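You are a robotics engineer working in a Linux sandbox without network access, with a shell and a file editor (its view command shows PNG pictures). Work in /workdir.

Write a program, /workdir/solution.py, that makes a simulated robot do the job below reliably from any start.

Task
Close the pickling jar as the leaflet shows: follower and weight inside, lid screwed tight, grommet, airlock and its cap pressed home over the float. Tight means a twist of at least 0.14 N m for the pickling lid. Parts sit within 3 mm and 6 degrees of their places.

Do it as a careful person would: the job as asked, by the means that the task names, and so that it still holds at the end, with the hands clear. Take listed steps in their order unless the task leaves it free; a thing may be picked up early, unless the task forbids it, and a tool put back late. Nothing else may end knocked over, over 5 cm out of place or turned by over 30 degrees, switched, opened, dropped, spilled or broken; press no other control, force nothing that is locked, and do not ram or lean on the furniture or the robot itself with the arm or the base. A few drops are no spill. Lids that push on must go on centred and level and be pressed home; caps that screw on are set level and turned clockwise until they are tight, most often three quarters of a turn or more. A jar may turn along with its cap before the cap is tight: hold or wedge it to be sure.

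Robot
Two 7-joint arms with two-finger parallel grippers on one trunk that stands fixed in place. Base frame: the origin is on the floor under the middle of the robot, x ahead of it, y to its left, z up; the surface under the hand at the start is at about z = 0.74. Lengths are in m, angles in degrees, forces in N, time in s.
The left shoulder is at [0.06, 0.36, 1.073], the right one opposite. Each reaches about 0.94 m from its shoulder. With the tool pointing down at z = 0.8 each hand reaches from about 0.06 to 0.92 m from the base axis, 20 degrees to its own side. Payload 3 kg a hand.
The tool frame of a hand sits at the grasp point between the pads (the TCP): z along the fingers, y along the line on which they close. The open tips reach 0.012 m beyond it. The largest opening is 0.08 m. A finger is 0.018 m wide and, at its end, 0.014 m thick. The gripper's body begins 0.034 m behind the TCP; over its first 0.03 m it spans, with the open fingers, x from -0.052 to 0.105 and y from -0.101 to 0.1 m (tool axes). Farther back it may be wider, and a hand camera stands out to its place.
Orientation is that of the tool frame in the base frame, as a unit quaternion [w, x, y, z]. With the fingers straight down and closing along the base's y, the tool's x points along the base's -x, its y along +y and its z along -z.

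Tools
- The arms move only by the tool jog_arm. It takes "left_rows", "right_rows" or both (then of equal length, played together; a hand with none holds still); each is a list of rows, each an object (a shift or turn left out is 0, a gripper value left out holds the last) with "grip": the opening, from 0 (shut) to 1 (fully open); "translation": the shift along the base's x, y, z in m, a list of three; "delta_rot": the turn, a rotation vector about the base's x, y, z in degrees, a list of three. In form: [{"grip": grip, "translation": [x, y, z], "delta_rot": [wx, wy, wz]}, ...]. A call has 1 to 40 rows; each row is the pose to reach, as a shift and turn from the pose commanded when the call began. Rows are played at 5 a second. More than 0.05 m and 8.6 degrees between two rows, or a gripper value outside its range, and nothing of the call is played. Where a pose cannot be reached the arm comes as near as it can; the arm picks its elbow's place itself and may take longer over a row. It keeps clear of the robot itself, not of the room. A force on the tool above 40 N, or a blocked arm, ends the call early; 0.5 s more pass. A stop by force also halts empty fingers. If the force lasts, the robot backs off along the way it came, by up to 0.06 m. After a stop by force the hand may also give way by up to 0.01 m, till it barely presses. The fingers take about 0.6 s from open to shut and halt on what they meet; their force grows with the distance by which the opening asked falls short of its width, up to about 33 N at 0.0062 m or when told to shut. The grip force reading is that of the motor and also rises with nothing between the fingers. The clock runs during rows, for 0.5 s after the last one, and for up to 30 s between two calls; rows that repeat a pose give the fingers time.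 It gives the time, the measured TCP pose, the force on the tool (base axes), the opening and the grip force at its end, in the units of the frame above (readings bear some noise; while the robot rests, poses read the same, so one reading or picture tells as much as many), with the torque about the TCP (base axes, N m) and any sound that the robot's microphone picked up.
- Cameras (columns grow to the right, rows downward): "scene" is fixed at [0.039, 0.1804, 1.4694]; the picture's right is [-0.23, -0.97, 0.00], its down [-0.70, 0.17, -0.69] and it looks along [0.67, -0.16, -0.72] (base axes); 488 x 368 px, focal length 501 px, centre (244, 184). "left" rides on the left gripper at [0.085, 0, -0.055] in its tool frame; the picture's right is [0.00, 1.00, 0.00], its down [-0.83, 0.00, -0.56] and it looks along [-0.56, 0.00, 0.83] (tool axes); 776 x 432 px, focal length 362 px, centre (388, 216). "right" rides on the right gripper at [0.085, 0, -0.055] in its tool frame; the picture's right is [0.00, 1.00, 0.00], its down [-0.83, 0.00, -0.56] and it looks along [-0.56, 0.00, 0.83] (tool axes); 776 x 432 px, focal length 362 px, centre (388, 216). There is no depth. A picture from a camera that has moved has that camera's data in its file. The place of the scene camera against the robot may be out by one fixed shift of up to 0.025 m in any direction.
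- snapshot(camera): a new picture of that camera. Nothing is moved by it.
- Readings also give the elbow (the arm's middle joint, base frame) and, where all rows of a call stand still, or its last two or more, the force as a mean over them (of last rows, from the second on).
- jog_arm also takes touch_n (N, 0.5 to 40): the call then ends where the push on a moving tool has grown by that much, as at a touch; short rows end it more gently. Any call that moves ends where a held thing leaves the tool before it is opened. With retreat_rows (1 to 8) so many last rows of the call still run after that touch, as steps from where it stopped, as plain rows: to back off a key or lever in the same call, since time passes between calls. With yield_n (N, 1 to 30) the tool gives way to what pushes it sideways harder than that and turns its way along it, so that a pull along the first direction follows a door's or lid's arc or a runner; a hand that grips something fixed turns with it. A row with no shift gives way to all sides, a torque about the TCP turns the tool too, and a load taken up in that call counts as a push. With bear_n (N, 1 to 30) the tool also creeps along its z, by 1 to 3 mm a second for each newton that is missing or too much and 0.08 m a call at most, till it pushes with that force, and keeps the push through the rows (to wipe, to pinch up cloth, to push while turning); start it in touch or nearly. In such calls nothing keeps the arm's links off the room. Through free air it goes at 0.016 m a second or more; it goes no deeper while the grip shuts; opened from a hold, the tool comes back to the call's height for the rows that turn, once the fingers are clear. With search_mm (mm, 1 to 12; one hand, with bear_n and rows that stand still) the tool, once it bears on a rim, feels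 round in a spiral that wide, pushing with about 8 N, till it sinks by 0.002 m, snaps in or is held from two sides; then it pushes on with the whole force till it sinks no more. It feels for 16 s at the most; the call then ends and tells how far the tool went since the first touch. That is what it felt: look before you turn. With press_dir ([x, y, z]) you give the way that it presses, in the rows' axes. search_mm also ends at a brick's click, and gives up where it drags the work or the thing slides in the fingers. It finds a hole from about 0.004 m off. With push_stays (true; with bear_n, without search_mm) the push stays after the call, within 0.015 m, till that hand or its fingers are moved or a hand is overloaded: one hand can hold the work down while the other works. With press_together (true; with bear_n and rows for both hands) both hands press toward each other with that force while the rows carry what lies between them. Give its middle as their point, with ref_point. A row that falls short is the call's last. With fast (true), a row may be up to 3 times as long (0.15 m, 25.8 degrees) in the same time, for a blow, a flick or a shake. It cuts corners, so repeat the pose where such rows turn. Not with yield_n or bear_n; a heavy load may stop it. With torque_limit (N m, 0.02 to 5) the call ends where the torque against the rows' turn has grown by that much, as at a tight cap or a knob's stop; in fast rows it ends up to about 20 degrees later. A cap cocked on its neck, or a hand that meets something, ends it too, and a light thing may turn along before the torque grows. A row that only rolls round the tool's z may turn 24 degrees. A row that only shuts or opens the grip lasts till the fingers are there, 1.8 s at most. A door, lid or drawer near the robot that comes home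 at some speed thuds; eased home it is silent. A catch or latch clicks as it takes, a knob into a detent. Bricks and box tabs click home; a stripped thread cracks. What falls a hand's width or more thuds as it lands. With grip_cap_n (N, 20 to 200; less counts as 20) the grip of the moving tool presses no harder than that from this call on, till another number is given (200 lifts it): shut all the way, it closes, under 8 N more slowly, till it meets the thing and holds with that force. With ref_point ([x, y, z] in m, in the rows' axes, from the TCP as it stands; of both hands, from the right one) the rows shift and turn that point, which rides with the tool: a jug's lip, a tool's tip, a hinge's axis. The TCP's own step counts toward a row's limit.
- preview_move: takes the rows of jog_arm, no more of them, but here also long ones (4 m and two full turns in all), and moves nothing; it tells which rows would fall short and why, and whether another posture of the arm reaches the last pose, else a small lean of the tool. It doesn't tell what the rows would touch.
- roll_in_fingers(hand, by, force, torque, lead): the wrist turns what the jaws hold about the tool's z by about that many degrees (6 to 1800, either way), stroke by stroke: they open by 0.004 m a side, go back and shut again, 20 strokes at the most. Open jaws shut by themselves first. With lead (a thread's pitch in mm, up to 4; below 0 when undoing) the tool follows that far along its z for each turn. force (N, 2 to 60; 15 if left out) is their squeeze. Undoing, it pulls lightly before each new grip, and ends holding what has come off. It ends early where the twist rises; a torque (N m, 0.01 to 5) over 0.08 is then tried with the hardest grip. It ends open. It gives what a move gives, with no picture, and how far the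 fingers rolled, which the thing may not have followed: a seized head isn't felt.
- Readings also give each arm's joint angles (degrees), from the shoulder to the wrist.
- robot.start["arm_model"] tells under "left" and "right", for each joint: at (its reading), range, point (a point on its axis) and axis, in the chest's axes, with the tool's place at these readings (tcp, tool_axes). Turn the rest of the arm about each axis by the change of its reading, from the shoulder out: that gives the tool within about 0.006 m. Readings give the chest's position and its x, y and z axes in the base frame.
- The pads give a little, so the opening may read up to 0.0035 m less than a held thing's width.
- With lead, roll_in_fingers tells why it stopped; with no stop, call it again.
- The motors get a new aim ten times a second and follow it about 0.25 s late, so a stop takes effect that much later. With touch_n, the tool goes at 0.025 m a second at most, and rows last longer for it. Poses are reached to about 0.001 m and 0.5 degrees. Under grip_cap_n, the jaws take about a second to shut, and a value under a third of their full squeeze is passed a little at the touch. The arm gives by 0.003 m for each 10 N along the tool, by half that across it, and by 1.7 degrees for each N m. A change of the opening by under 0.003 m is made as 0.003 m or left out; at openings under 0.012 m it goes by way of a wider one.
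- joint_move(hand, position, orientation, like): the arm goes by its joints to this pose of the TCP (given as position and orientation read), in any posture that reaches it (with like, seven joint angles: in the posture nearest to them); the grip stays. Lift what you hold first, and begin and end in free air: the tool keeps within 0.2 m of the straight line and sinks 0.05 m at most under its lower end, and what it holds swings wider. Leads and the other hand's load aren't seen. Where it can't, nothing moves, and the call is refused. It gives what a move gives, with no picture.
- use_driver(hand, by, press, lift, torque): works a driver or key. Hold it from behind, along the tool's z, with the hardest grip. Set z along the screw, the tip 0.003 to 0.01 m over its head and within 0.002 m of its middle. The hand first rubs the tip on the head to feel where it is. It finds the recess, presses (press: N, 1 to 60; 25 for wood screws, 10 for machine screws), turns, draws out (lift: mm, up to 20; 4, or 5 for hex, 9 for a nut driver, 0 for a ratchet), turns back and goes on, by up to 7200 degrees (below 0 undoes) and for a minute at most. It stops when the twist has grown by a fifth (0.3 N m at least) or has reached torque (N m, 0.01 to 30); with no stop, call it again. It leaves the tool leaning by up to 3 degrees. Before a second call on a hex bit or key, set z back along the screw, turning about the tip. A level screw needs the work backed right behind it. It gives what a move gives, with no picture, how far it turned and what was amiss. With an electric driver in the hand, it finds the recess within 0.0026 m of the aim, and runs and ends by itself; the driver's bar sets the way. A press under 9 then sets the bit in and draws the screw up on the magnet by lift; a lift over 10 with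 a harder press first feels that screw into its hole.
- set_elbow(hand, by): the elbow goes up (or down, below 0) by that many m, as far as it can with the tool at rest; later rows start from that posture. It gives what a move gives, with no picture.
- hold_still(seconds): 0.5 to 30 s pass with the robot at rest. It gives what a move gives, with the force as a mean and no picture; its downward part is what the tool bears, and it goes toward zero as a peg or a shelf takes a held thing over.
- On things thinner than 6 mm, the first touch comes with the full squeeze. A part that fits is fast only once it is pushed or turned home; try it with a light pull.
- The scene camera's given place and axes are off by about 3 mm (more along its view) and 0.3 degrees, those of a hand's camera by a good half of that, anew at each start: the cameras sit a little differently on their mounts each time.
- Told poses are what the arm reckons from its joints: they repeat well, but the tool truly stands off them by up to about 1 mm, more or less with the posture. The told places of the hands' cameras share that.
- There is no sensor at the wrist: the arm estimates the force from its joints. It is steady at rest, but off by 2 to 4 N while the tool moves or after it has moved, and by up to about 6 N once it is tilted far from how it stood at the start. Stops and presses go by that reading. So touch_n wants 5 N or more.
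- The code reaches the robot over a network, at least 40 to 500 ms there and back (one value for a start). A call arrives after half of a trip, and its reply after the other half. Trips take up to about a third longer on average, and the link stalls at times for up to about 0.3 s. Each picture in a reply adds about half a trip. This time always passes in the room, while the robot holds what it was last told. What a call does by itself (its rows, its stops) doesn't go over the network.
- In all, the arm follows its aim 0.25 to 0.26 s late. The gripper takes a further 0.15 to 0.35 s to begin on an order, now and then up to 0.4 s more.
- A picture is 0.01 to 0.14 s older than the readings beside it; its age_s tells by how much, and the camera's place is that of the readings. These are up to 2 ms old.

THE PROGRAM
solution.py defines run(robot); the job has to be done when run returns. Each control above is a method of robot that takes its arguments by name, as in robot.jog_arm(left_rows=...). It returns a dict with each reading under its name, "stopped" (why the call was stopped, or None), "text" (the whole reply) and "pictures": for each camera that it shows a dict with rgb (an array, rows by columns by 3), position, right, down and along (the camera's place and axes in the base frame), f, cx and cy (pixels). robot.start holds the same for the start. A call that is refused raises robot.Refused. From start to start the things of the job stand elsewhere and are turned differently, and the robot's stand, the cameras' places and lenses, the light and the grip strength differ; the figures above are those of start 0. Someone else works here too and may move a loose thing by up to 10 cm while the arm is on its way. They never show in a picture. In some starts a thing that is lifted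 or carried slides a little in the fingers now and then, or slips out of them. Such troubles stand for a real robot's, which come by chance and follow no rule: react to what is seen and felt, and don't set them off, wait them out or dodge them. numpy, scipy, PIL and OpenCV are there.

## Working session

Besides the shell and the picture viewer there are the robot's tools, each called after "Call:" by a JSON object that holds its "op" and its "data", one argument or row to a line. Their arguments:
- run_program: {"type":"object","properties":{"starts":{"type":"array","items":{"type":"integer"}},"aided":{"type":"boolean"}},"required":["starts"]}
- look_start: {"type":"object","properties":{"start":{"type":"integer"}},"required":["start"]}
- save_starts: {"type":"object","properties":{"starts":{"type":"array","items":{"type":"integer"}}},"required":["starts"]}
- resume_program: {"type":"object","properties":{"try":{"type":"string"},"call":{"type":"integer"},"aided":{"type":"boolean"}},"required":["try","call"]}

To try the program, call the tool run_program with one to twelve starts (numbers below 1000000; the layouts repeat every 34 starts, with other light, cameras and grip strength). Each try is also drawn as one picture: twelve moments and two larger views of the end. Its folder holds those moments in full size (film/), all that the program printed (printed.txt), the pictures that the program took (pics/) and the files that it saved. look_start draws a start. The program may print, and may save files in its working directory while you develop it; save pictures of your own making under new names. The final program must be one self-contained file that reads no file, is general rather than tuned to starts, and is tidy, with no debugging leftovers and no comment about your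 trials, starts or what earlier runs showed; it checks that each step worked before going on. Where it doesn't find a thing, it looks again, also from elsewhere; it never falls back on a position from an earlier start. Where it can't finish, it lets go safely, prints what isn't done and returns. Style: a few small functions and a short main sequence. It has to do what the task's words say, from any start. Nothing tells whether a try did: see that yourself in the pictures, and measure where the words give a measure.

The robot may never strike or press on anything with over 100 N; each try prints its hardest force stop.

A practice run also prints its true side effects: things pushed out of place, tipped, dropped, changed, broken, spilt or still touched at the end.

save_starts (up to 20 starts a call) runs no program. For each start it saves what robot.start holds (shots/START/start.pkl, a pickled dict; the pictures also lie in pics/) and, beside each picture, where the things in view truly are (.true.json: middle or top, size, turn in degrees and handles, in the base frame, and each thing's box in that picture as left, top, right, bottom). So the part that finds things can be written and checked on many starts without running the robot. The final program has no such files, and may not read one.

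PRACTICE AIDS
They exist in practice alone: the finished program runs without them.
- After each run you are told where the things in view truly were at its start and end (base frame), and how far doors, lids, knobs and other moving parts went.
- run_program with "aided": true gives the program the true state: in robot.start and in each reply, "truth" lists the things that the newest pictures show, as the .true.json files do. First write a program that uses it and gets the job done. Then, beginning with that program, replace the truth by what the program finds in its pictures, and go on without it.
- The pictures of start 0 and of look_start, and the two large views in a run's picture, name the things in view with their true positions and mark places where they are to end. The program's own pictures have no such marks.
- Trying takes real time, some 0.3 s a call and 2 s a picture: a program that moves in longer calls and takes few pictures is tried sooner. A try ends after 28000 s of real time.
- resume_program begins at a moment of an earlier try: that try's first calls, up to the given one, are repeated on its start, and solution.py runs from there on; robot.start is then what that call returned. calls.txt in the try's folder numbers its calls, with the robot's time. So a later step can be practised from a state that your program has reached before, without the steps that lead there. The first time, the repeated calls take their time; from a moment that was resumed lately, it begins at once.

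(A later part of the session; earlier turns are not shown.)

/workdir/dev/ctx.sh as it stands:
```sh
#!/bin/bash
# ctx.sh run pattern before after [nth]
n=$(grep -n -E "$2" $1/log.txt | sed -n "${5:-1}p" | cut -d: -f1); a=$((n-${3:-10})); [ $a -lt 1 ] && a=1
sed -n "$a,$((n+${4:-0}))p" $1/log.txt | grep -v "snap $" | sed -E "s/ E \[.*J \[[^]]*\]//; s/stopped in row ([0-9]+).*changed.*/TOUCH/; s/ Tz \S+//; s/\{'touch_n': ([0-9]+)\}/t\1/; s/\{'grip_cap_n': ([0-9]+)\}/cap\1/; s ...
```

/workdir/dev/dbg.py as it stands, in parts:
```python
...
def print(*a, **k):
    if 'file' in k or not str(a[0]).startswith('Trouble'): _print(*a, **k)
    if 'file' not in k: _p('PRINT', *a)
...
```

```bash
cd /workdir; dev/ctx.sh runs/039_start28 TROUBLE 22 0 2 | grep -vE "match (float|cap|grommet|airlock)|spot" | cut -c1-170; echo; dev/ctx.sh runs/039_start24 TROUBLE 14 0 2 | cut -c1-170; python3 - <<'P'
import cv2, glob, numpy as np
ims=[]
for s in (9,11,14):
    f=sorted(glob.glob(f'/workdir/runs/039_start{s}/pics/*left.png'))[1:3]
    ims.append(np.hstack([cv2.resize(cv2.imread(x),None,fx=.7,fy=.7) for x in f]))
cv2.imwrite('/workdir/v/tab.png',np.vstack(ims))
P
```

```text
#169 337.0 r [0.7813, -0.049, 0.972] yaw 107.2 tilt 28.3,-0.2 F [-2.5, -0.6, -0.8] w 0.0111 g 18.4 t7 right hand out of reach, approached as far as the arm can: row 1 (ro
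#170 338.5 r [0.7814, -0.049, 0.9719] yaw 107.2 tilt 28.3,-0.2 F [-2.5, -0.6, -0.8] w 0.025 g 0.1 cap200 heard: thud
#171 339.9 r [0.7797, -0.0499, 0.9849] yaw 107.2 tilt 28.3,-0.2 F [-0.1, -0.6, -2.1] w 0.025 g 0.1 right hand out of reach, approached as far as the arm can: row 3 (row 3
>> put_on follower
>> take follower gap 15 right yaw -21 tilt 0
#172 340.9 r [0.7784, -0.0511, 0.9952] yaw 107.2 tilt 28.3,-0.2 F [-0.3, -1.9, -1.7] w 0.025 g 0.1 right hand out of reach, approached as far as the arm can: row 1 (row 1
#173 342.6 r [0.7775, -0.0511, 0.9958] yaw 107.1 tilt 28.3,-0.0 F [-0.4, -1.4, -2.3] w 0.0281 g 0.1 right hand out of reach, approached as far as the arm can: row 1 (row 
#174 343.5 r [0.7767, -0.0514, 0.9952] yaw 106.2 tilt 27.9,-0.1 F [-1.5, -0.4, -1.3] w 0.0281 g 0.1 t15 right hand out of reach, approached as far as the arm can: row 1 (
 match follower x1 s12 [ 0.7651 -0.0395 0.74 ] d [ 0.1 10.5 0. ] clar 0.46 col 0.32 | err [-15.9 6.5 3. ] tilt 123
#177 346.1 r [0.7755, -0.052, 0.9926] yaw 105.3 tilt 27.8,0.0 F [-0.7, -1.5, -0.7] w 0.0281 g 0.1 t7 right hand out of reach, approached as far as the arm can: row 1 (row
#178 347.1 r [0.7745, -0.0525, 0.9915] yaw 104.8 tilt 27.4,0.1 F [-1.1, -1.8, -0.1] w 0.0281 g 0.1 t7 right hand out of reach, approached as far as the arm can: row 1 (ro
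#179 348.2 r [0.7722, -0.053, 0.9868] yaw 102.7 tilt 27.0,0.0 F [-0.9, -2.0, -1.2] w 0.0281 g 0.0 t7 right hand out of reach, approached as far as the arm can: row 2 (row
#180 349.2 r [0.7717, -0.0533, 0.9852] yaw 101.7 tilt 26.5,0.0 F [-1.0, -1.4, -0.6] w 0.0281 g 0.1 t7 right hand out of reach, approached as far as the arm can: row 1 (ro
#181 350.4 r [0.7696, -0.0541, 0.982] yaw 100.0 tilt 26.4,-0.2 F [-0.1, -1.7, 0.1] w 0.0281 g 0.1 t7 right hand out of reach, approached as far as the arm can: row 2 (row
#182 351.3 r [0.7685, -0.0541, 0.9806] yaw 99.5 tilt 26.0,0.1 F [0.2, -1.4, -1.1] w 0.0281 g 0.1 t7 right hand out of reach, approached as far as the arm can: row 1 (row 
#183 352.5 r [0.7671, -0.0548, 0.9766] yaw 97.0 tilt 25.4,-0.3 F [-0.7, -0.9, -0.7] w 0.0281 g 0.0 t7 right hand out of reach, approached as far as the arm can: row 2 (ro
#184 353.4 r [0.7664, -0.0551, 0.9747] yaw 96.5 tilt 25.5,-0.3 F [0.1, -1.5, -0.5] w 0.0281 g 0.0 t7 right hand out of reach, approached as far as the arm can: row 1 (row
#185 354.4 r [0.765, -0.0554, 0.9735] yaw 95.6 tilt 25.0,-0.1 F [-0.1, -2.0, -0.3] w 0.0281 g 0.0 t7 right hand out of reach, approached as far as the arm can: row 1 (row
#186 355.6 r [0.7635, -0.0566, 0.9687] yaw 93.4 tilt 24.6,-0.2 F [-0.1, -2.3, -0.9] w 0.0281 g 0.1 t7 right hand out of reach, approached as far as the arm can: row 2 (ro
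#187 356.8 r [0.7609, -0.0567, 0.9647] yaw 91.2 tilt 23.8,0.1 F [0.4, -1.1, -0.7] w 0.0281 g 0.0 t7 right hand out of reach, approached as far as the arm can: row 2 (row 
#188 357.9 r [0.7591, -0.0569, 0.9591] yaw 88.5 tilt 23.2,-0.2 F [-0.7, -0.4, -0.1] w 0.0281 g 0.1 t7 right hand out of reach, approached as far as the arm can: row 2 (ro
!! TROUBLE take the fingers did not get down to the follower

>> take lid gap 49 left yaw -45 tilt 0
#185 380.2 l [0.381, 0.0407, 1.0928] yaw -44.8 tilt -0.3,0.2 F [0.9, 0.3, 0.5] w 0.08 g 0.0 SWING
#186 381.4 l [0.3804, 0.0397, 1.0309] yaw -44.9 tilt 0.1,-0.4 F [0.0, -0.7, 0.6] w 0.08 g 0.0 
#187 391.0 l [0.3813, 0.04, 0.805] yaw -44.8 tilt 0.4,0.3 F [0.7, -0.3, 1.5] w 0.08 g 0.0 t15
 match lid x1 s12 [0.3871 0.0376 0.74 ] d [ 6.2 -2.5 0. ] clar 0.48 col 0.90 | err [ 5.1 -5.4 -3. ] tilt 166
#190 394.7 l [0.3869, 0.0373, 0.7671] yaw -44.9 tilt 0.1,-0.4 F [0.7, -0.4, 0.8] w 0.08 g 0.0 t7
#191 395.7 l [0.3876, 0.0374, 0.7609] yaw -44.9 tilt -0.1,0.0 F [1.2, -0.1, 0.7] w 0.08 g 0.0 t7
#192 396.7 l [0.3869, 0.0379, 0.7587] yaw -44.9 tilt -0.1,0.0 F [1.7, 0.9, 0.6] w 0.08 g 0.2 t7
#193 397.5 l [0.387, 0.038, 0.7558] yaw -44.9 tilt -0.1,0.1 F [1.9, 0.3, 0.2] w 0.08 g 0.0 t7
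#194 399.6 l [0.387, 0.038, 0.7559] yaw -44.9 tilt -0.1,0.0 F [1.8, 0.2, 0.4] w 0.0616 g 33.1 cap200
#195 400.7 l [0.3868, 0.038, 0.7698] yaw -44.9 tilt -0.1,0.1 F [0.8, -1.3, -0.2] w 0.0616 g 33.3 
>> line_up lid
#196 402.4 l [0.3867, 0.0371, 0.8886] yaw -44.9 tilt 0.1,0.2 F [1.4, -0.4, -0.4] w 0.0117 g 0.0 stopped in row 5 (left hand): the held thing left the tool; the commanded 
!! TROUBLE line_up the lid slipped out of the fingers
```

View /workdir/v/tab.png

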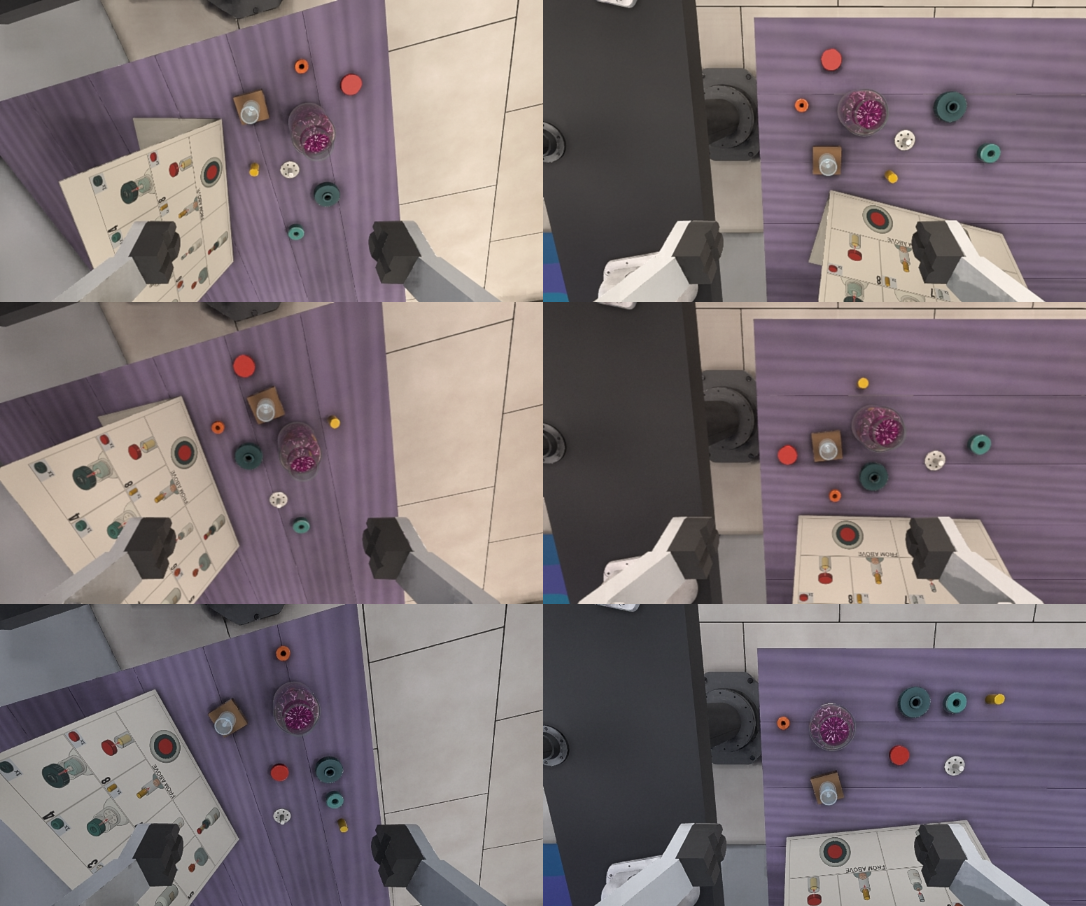

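```bash
cd /workdir; n=$(grep -n "out of reach" runs/039_start28/log.txt | head -1 | cut -d: -f1); sed -n "$((n-14)),$((n+2))p" runs/039_start28/log.txt | grep -v "t7\|': 7" | sed -E 's/ F \[.*g [0-9.]+ E/ E/' | cut -c1-360; grep -c "out of reach" runs/03[789]_*/log.txt | grep -v ":0"; cat > dev/t_wb.py <<'P'
import glob, cv2, numpy as np
rows=[]
for f in sorted(glob.glob('/workdir/runs/03[789]_*/pics/00[0-9]*left.png')+glob.glob('/workdir/shots/*/pics/*left.png')+glob.glob('/workdir/shots/*/pics/*right.png')):
    rgb=cv2.GaussianBlur(np.float32(cv2.imread(f)[...,::-1]),(0,0),0.7); r,g,b=np.moveaxis(np.log(rgb+8),-1,0)
    m=r+b-2*g; p=m>0.17
    rows.append((p.mean(),np.median((r-g)[p]) if p.any() else 0,np.median((b-g)[p]) if p.any() else 0,np.percentile(m[p],10) if p.any() else 0,np.percentile(m[~p],70),np.percentile(m[~p],95)))
a=np.array(rows); print(len(a)); 
for i,n in enumerate('share r-g b-g m10 other70 other95'.split()): print(n,np.round(np.percentile(a[:,i],[0,2,10,50,90,98,100]),3))
m=a[:,1]+a[:,2]; print('m',np.round(np.percentile(m,[0,2,10,50,90,98,100]),3))
P
python3 dev/t_wb.py
```

```text
#116 265.8 l [0.2491, 0.4198, 1.3029] yaw 0.2 tilt -0.0,0.0 E [-0.16, 0.29, 1.31] J [-17, -58, 0, 130, 0, 109, -17] SWING
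#117 270.2 r [0.5646, -0.1413, 1.0922] yaw -174.5 tilt 0.1,0.0 E [0.13, -0.33, 1.39] J [21, -1, 3, 116, 0, 64, -162] SWING
#118 273.3 r [0.8484, -0.0169, 1.0303] yaw -174.7 tilt 29.7,0.1 E [0.33, -0.23, 1.21] J [26, 50, -2, 58, -12, 44, -154] 
#119 282.4 r [0.8497, -0.0168, 0.8229] yaw -174.6 tilt 30.2,-0.1 E [0.35, -0.22, 1.12] J [26, 68, -4, 57, -14, 27, -149] {'touch_n': 15}
#121 snap 
     match follower x1 s12 [ 0.8518 -0.0173  0.74  ] d [ 0.8 -0.6  0. ] lean 0.0 clar 1.32 col 0.89 | truth err [-0.2 -0.3  0. ] tilt 0
#126 291.5 r [0.8493, -0.0169, 0.7723] yaw -174.7 tilt 29.7,0.1 E [0.36, -0.22, 1.07] J [26, 76, -4, 50, -14, 27, -148] {'grip_cap_n': 20}
#127 292.6 r [0.85, -0.0169, 0.7863] yaw -174.7 tilt 29.7,0.1 E [0.36, -0.22, 1.08] J [26, 74, -4, 52, -14, 28, -149] 
>> set_down
#128 295.2 r [0.8498, -0.0175, 1.0298] yaw -174.6 tilt 29.7,0.0 E [0.33, -0.24, 1.21] J [26, 50, -1, 58, -12, 44, -154] 
#129 297.3 r [0.8354, -0.0229, 1.0306] yaw 145.6 tilt 29.7,-0.2 E [0.34, -0.2, 1.12] J [33, 67, -14, 26, -14, 74, -115]  right hand out of reach, approached as far as the arm can: row 6 (row 6: the arm is stretched; short by 0.001 m and 5.0 degrees)
#130 298.2 r [0.8345, -0.0247, 1.0285] yaw 144.6 tilt 29.6,-0.1 E [0.34, -0.2, 1.13] J [35, 65, -20, 30, -8, 73, -115] {'touch_n': 15} right hand out of reach, approached as far as the arm can: row 1 (row 1: the arm is stretched; short by 0.006 m and 6.0 degrees)
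#132 snap 
runs/037_start20/log.txt:73
runs/037_start22/log.txt:1
runs/037_start29/log.txt:1
runs/038_start22/log.txt:7
runs/038_start33/log.txt:1
runs/038_start8/log.txt:5
runs/039_start28/log.txt:57
129
share [0.256 0.27  0.326 0.374 0.442 0.521 0.553]
r-g [0.026 0.028 0.046 0.105 0.146 0.173 0.175]
b-g [0.144 0.148 0.175 0.219 0.265 0.29  0.321]
m10 [0.24  0.242 0.266 0.293 0.318 0.328 0.333]
other70 [-0.056 -0.05  -0.024  0.006  0.026  0.037  0.04 ]
other95 [-0.019 -0.004  0.007  0.039  0.061  0.076  0.085]
m [0.262 0.268 0.291 0.321 0.345 0.353 0.36 ]
```

```bash
cd /workdir && ls && wc -l src/*.py && cat mk.sh && cat src/1_facts.py src/2_seeing.py
```

```text
__pycache__
dev
mk.sh
pics
runs
shots
solution.py
src
src_old
start0
v
   81 src/1_facts.py
  183 src/2_seeing.py
  181 src/3_moving.py
  200 src/4_bench.py
  262 src/5_job.py
  907 total
#!/bin/bash
cd /workdir; cat src/[0-9]_*.py > solution.py; [ "$1" = final ] || cat dev/dbg.py >> solution.py; python3 -m py_compile solution.py
"""Close the pickling jar: follower, weight, lid, grommet, airlock, float and cap, in the leaflet's order."""
import copy
from collections import namedtuple
from functools import cache
from itertools import product

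import cv2
import numpy as np
from scipy.optimize import minimize
from scipy.spatial.transform import Rotation as Rot

TABLE = 0.74
TRAVEL = 1.03
UP = np.array([0.0, 0.0, 1.0])

# Every part is a solid of revolution; lengths in this table are in mm.
# profile: its (radius, height) corners. colour: ranges of hue, saturation and brightness against the table.
# grip: its width, and the height at which it is held. base: the part that it is lined up with.
# mouth, seat: the height of its foot over the table as it begins to go in, and when it is in place.
Part = namedtuple('Part', 'profile colour grip base mouth seat')
PARTS = dict(
    jar=Part([(0, 0), (42, 2), (42, 89), (40.5, 93), (38.4, 96.6), (33, 101.5), (27, 105.5), (27.05, 140),
              (23.65, 140), (23.65, 108), (0, 108)],
             ((20, 52), (0.13, 9), (-9, 9)), (57.5, 131), None, 0, 0),
    follower=Part([(0, 0), (21, 0), (21.85, 3.2), (6, 3.2), (6, 28.5), (4.5, 30), (0, 30)],
                  ((-180, 180), (0, 0.06), (0.05, 9)), (12, 26), 'jar', 140, 108),
    weight=Part([(6.7, 0), (19, 0), (21, 2), (21, 16), (19, 18), (8.7, 18), (6.7, 16)],
                ((172, 195), (0.13, 9), (-9, 9)), (42, 16), 'follower', 140, 111.3),
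    lid=Part([(8, 0), (30.7, 0), (30, 16.3), (12.2, 16.3), (12, 22.1), (8.7, 22.1), (8, 14)],
             ((152, 174), (0.13, 9), (-9, 0.1)), (62, 12), 'jar', 140, 127),
    grommet=Part([(4.5, 0), (7, 0), (8, 1), (8, 8), (13.05, 8), (13.05, 17), (12, 18), (6, 18), (4.5, 16.5)],
                 ((-52, -22), (0.42, 9), (-9, 9)), (26, 16), 'lid', 149, 141),
    airlock=Part([(0, 0), (4.5, 0), (4.5, 16.2), (17, 16.2), (17, 66), (14.5, 66), (14.5, 19), (4, 19), (4, 57),
                  (3, 58), (0, 58)],
                 ((115, 170), (0.045, 0.22), (0, 9)), (34, 54), 'grommet', 159, 143),
    float=Part([(0, 0), (10.08, 0), (10.08, 29), (9, 30), (0, 30)],
               ((-100, -65), (0.45, 9), (-9, 9)), (20, 28), 'airlock', 209, 174),
    cap=Part([(0, 0), (20.5, 0), (20.5, 11.5), (19.5, 12.5), (0, 12.5)],
             ((-18, 12), (0.45, 9), (-9, 9)), (41, 11), 'airlock', 209, 200))
ORDER = list(PARTS)
PUSH_FITS = ['grommet', 'airlock', 'cap']
PITCH = 0.0042  # of the lid's thread
RIM = 2 / 3  # a part with more than this share of its way still to go stands on the rim
BLOCK_RADIUS, BLOCK_HEIGHT, BLOCK_FLOOR = 0.043, 0.02, 0.004  # the block that the airlock stands in
LEAFLET_WIDTH, LEAFLET_HEIGHT, LEAFLET_LEAN = 0.42, 0.265, 30
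TABLE_COLOUR = ((55, 85), (0.17, 0.34), (-9, 9))
PAPER_COLOUR = ((-180, 180), (0, 0.08), (-0.1, 9))

# The stretch of table that is searched, as a grid of cells.
CELL = 0.003
GRID = np.stack(np.meshgrid(np.arange(0.18, 1.06, CELL), np.arange(-0.5, 0.5, CELL), indexing='ij'), -1)


class Trouble(Exception):
    """A step did not work."""


def size(name):
    """A part's radius and height in m."""
    return np.max(PARTS[name].profile, 0) / 1000


def entry(name):
    """How far a part goes in, from the mouth to its seat."""
    return (PARTS[name].mouth - PARTS[name].seat) / 1000


def resting(name, xy):
    """The foot of a loose thing at this place on the table."""
    return np.array([*xy[:2], TABLE + (BLOCK_FLOOR if name == 'airlock' else 0)])


def apart(a, b):
    """The distance between places, seen from above."""
    return np.linalg.norm(a[..., :2] - b[..., :2], axis=-1)


def unit(vector):
    return vector / np.linalg.norm(vector)


# ---------------------------------------------------------------- seeing

def sample(image, pixels):
    """The image's values at an array of (column, row) places; zero outside it."""
    flat = np.float32(pixels).reshape(-1, pixels.shape[-2], 2)
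    return cv2.remap(image, flat, None, cv2.INTER_LINEAR).reshape(*pixels.shape[:-1], *image.shape[2:])


class View:
    """A hand camera's picture, with its colours and edges."""

    def __init__(self, picture, correction, hidden):
        self.eye = np.array(picture['position'], float) + correction
        self.axes = np.array([picture[key] for key in ('right', 'down', 'along')], float).T
        self.focal, self.centre = picture['f'], np.array([picture['cx'], picture['cy']]) - 0.5
        rgb = cv2.GaussianBlur(np.float32(picture['rgb']), (0, 0), 0.7)
        lab = cv2.cvtColor(rgb / 255, cv2.COLOR_RGB2Lab)
        gx, gy = (cv2.Scharr(lab, -1, dx, 1 - dx, scale=1 / 32) for dx in (1, 0))
        self.gradients = np.dstack([(gx * gx).sum(2), (gx * gy).sum(2), (gy * gy).sum(2)])
        # The purple table serves as the reference for white balance and brightness.
        r, g, b = np.moveaxis(np.log(rgb + 8), -1, 0)
        tones = np.dstack([r - g, b - g, (r + g + b) / 3])
        purple = (b - g > 0.1) & (r - g > 0) & (b - r > 0.04)
        table = np.median(tones[purple], 0) if purple.mean() > 0.03 else np.array([0.1, 0.21, 4.8])
        u, v, self.light = np.moveaxis(tones - table + [0.09, 0.23, 0], -1, 0)
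        self.hue, self.saturation = np.degrees(np.arctan2(v, u)), np.hypot(u, v)
        self.open = np.ones(g.shape, np.float32)
        for points in hidden:
            cv2.fillConvexPoly(self.open, self.hull(points), 0)

    def project(self, points):
        local = (points - self.eye) @ self.axes
        return self.centre + self.focal * local[..., :2] / np.maximum(local[..., 2:], 1e-3)

    def hull(self, points):
        return cv2.convexHull(np.int32(self.project(points).round()))

    def mask(self, colour):
        (h0, h1), (s0, s1), (l0, l1) = colour
        return self.open * (((self.hue - h0) % 360 <= h1 - h0) & (s0 <= self.saturation) & (self.saturation <= s1)
                            & (l0 <= self.light) & (self.light <= l1))

    def plan(self, image, height):
        """The image as it lies on the search grid at this height."""
        return sample(image, self.project(np.dstack([GRID, np.full(GRID.shape[:2], height)])))

    def edges(self, points, tangents):
        """How clearly an edge runs through each point along its tangent."""
        at = self.project(points)
        way = self.project(points + 1e-4 * tangents) - at
        u, v = np.moveaxis(way / (np.linalg.norm(way, axis=-1, keepdims=True) + 1e-9), -1, 0)
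        xx, xy, yy = np.moveaxis(sample(self.gradients, at), -1, 0)
        across = np.maximum(v * v * xx - 2 * u * v * xy + u * u * yy, 0)
        return np.log1p(across / (1 + 4 * np.maximum(xx + yy - across, 0))) / 2


def share(views, colour, height):
    """Per grid cell at this height: the share of the views that show this colour there."""
    seen = sum(view.plan(view.open, height) for view in views)
    return sum(view.plan(view.mask(colour), height) for view in views) / np.maximum(seen, 1)


def peak(score):
    return GRID[np.unravel_index(score.argmax(), score.shape)], score.max()


def zone_mean(image, zone):
    return cv2.filter2D(image, -1, np.float32(zone) / zone.sum(), borderType=cv2.BORDER_CONSTANT)


def ring_mean(image, inner, outer):
    k = np.arange(-int(outer / CELL) - 1, int(outer / CELL) + 2) * CELL
    radius = np.hypot(k, k[:, None])
    return zone_mean(image, (inner <= radius) & (radius <= outer))


def spot(name, views, allowed):
    """Where on the table the colour of a part fills a disc of its size best."""
    radius, height = size(name)
    colour = share(views, PARTS[name].colour, TABLE + height * dict(follower=0.1, jar=0.5).get(name, 0.75))
    score = ring_mean(colour, 0, 0.85 * radius) - 1.5 * ring_mean(colour, radius + 0.006, radius + 0.016)
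    return peak(cv2.GaussianBlur(score, (0, 0), 1) * allowed)[0]


def find_table(views):
    """Per grid cell: how far it lies inside the table's edge."""
    bare = cv2.erode(np.uint8(share(views, TABLE_COLOUR, TABLE) > 0.5), np.ones((5, 5)))
    patches, _ = cv2.findContours(bare, cv2.RETR_EXTERNAL, cv2.CHAIN_APPROX_SIMPLE)
    if not patches:
        raise Trouble('the table is not to be seen')
    top = cv2.fillConvexPoly(np.zeros_like(bare), cv2.convexHull(max(patches, key=cv2.contourArea)), 1)
    return cv2.distanceTransform(np.pad(top, 1), cv2.DIST_L2, 3)[1:-1, 1:-1] * CELL


def find_leaflet(views):
    """The middle of the leaflet's lower edge and the way that it faces, or None."""
    paper, table = share(views, PAPER_COLOUR, TABLE), share(views, TABLE_COLOUR, TABLE)
    k = np.arange(-85, 86) * CELL
    leaflet, best = None, 0.3
    for angle in np.radians(np.arange(0, 360, 2)):
        ahead = k[:, None] * np.cos(angle) + k * np.sin(angle)
        aside = abs(k[:, None] * np.sin(angle) - k * np.cos(angle)) - LEAFLET_WIDTH / 2
        strip = abs(ahead + 0.012) < 0.012
        zones = (paper, strip & (aside < 0)), (table, (abs(ahead - 0.012) < 0.012) & (aside < 0)), \
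            (table + 0.2, strip & (abs(aside - 0.015) < 0.015))
        score = np.prod([zone_mean(image, zone) for image, zone in zones], 0)
        if score.max() > best:
            edge, best = peak(score)
            leaflet = edge, np.array([np.cos(angle), np.sin(angle)])
    return leaflet


def outline(names, eye):
    """Points on the edges of a part, or of a stack of parts, that can be seen from eye, and their tangents."""
    profiles = [(np.array(PARTS[name].profile) + [0, PARTS[name].seat - PARTS[names[0]].seat]) / 1000 for name in names]
    points, tangents, solid = [], [], np.zeros((2200, 500), np.uint8)
    for corners in profiles:
        cv2.fillPoly(solid, [np.int32(corners * 1e4)], 1)
        for (r0, z0), (r, z), (r1, z1) in zip(np.roll(corners, 1, 0), corners, np.roll(corners, -1, 0)):
            if r > 0 and abs(np.angle(complex(r1 - r, z1 - z) / complex(r - r0, z - z0), deg=True)) > 40:
                a = np.linspace(0, 2 * np.pi, int(30 + 2500 * r), endpoint=False)
                points.append(np.c_[r * np.cos(a), r * np.sin(a), np.full(len(a), z)])
                tangents.append(np.c_[-np.sin(a), np.cos(a), np.zeros(len(a))])
            grazing = (r - (r1 - r) / (z1 - z) * (z - eye[2])) / np.hypot(*eye[:2]) if z1 > z + 0.003 else 2
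            for a in np.arctan2(eye[1], eye[0]) + np.arccos(grazing) * np.array([1, -1]) if abs(grazing) < 1 else ():
                low, high = np.array([[r * np.cos(a), r * np.sin(a), z], [r1 * np.cos(a), r1 * np.sin(a), z1]])
                points.append(np.linspace(low, high, int((z1 - z) / 0.002) + 2)[1:-1])
                tangents.append(np.tile(unit(high - low), (len(points[-1]), 1)))
    points, tangents = np.vstack(points), np.vstack(tangents)
    rays = (eye - points) / np.linalg.norm(eye - points, axis=1, keepdims=True)
    x, y, z = np.moveaxis(points[:, None] + rays[:, None] * np.arange(0.001, 0.2, 0.001)[:, None], -1, 0)
    seen = ~sample(cv2.erode(solid, np.ones((5, 5))), np.dstack([np.hypot(x, y), z]) * 1e4).any(1)
    return np.array([points[seen], tangents[seen]])


Match = namedtuple('Match', 'foot turn clarity colour')


def match(name, views, foot, spread, turn=Rot.identity(), squeeze=1.0, load=()):
    """Fit a part's edges to the views, searching by spread along its x, y, z (mm) and about its y (degrees)."""
    spread, pivot = np.array(spread, float), UP * PARTS[name].grip[1] / 1000
    pixel = 1000 * min(np.linalg.norm(view.eye - foot - pivot) / view.focal for view in views)
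    steps, oval = np.array([1.5 * pixel, 1.5 * pixel, 2.5 * pixel, 3]), np.array([squeeze ** -0.3, squeeze, 1])

    def poses(shifts):
        turns = turn * Rot.from_euler('y', shifts[:, 3:], degrees=True)
        return foot + turn.apply(shifts[:, :3] / 1000 + pivot) - turns.apply(pivot), turns

    def outlines(shift):
        feet, turns = poses(shift[None])
        return [oval * outline([name, *load], turns[0].inv().apply(view.eye - feet[0]) / oval) for view in views]

    def scores(shifts):
        feet, turns = poses(shifts)
        axes = turns.inv().as_matrix()
        return np.mean([view.edges(feet[:, None] + points @ axes, tangents @ axes).mean(1)
                        for view, (points, tangents) in zip(views, shapes)], 0)

    shapes = outlines(np.zeros(4))
    grid = np.stack(np.meshgrid(*[np.arange(-n, n + 1) for n in spread // steps]), -1).reshape(-1, 4) * steps
    rough = np.concatenate([scores(grid[i:i + 1000]) for i in range(0, len(grid), 1000)])
    best, free = grid[rough.argmax()], np.diag(steps)[spread > 0]
    shapes = outlines(best)
    simplex = np.vstack([np.zeros(len(free)), 0.6 * np.eye(len(free))])
    fine = minimize(lambda x: -scores((best + x @ free)[None])[0], simplex[0], method='Nelder-Mead',
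                    options=dict(initial_simplex=simplex, xatol=0.02, fatol=1e-3))
    feet, turns = poses((best + fine.x @ free)[None])
    colour = np.mean([coloured(name, view, feet[0] + turns[0].apply(points)) for view, (points, _) in zip(views, shapes)])
    return Match(feet[0], turns[0], -fine.fun, colour)


def clearest(fits, margin=0.0):
    """The clearest of several fits; the others have to beat the first by the margin."""
    fits = list(fits)
    return max(fits, key=lambda fit: fit.clarity + margin * (fit is fits[0]))


def coloured(name, view, points):
    """The share of the picture round these points that has the part's colour."""
    inside = cv2.fillConvexPoly(np.zeros_like(view.open), view.hull(points), 1)
    return (inside * view.mask(PARTS[name].colour)).sum() / max((inside * view.open).sum(), 1)
```

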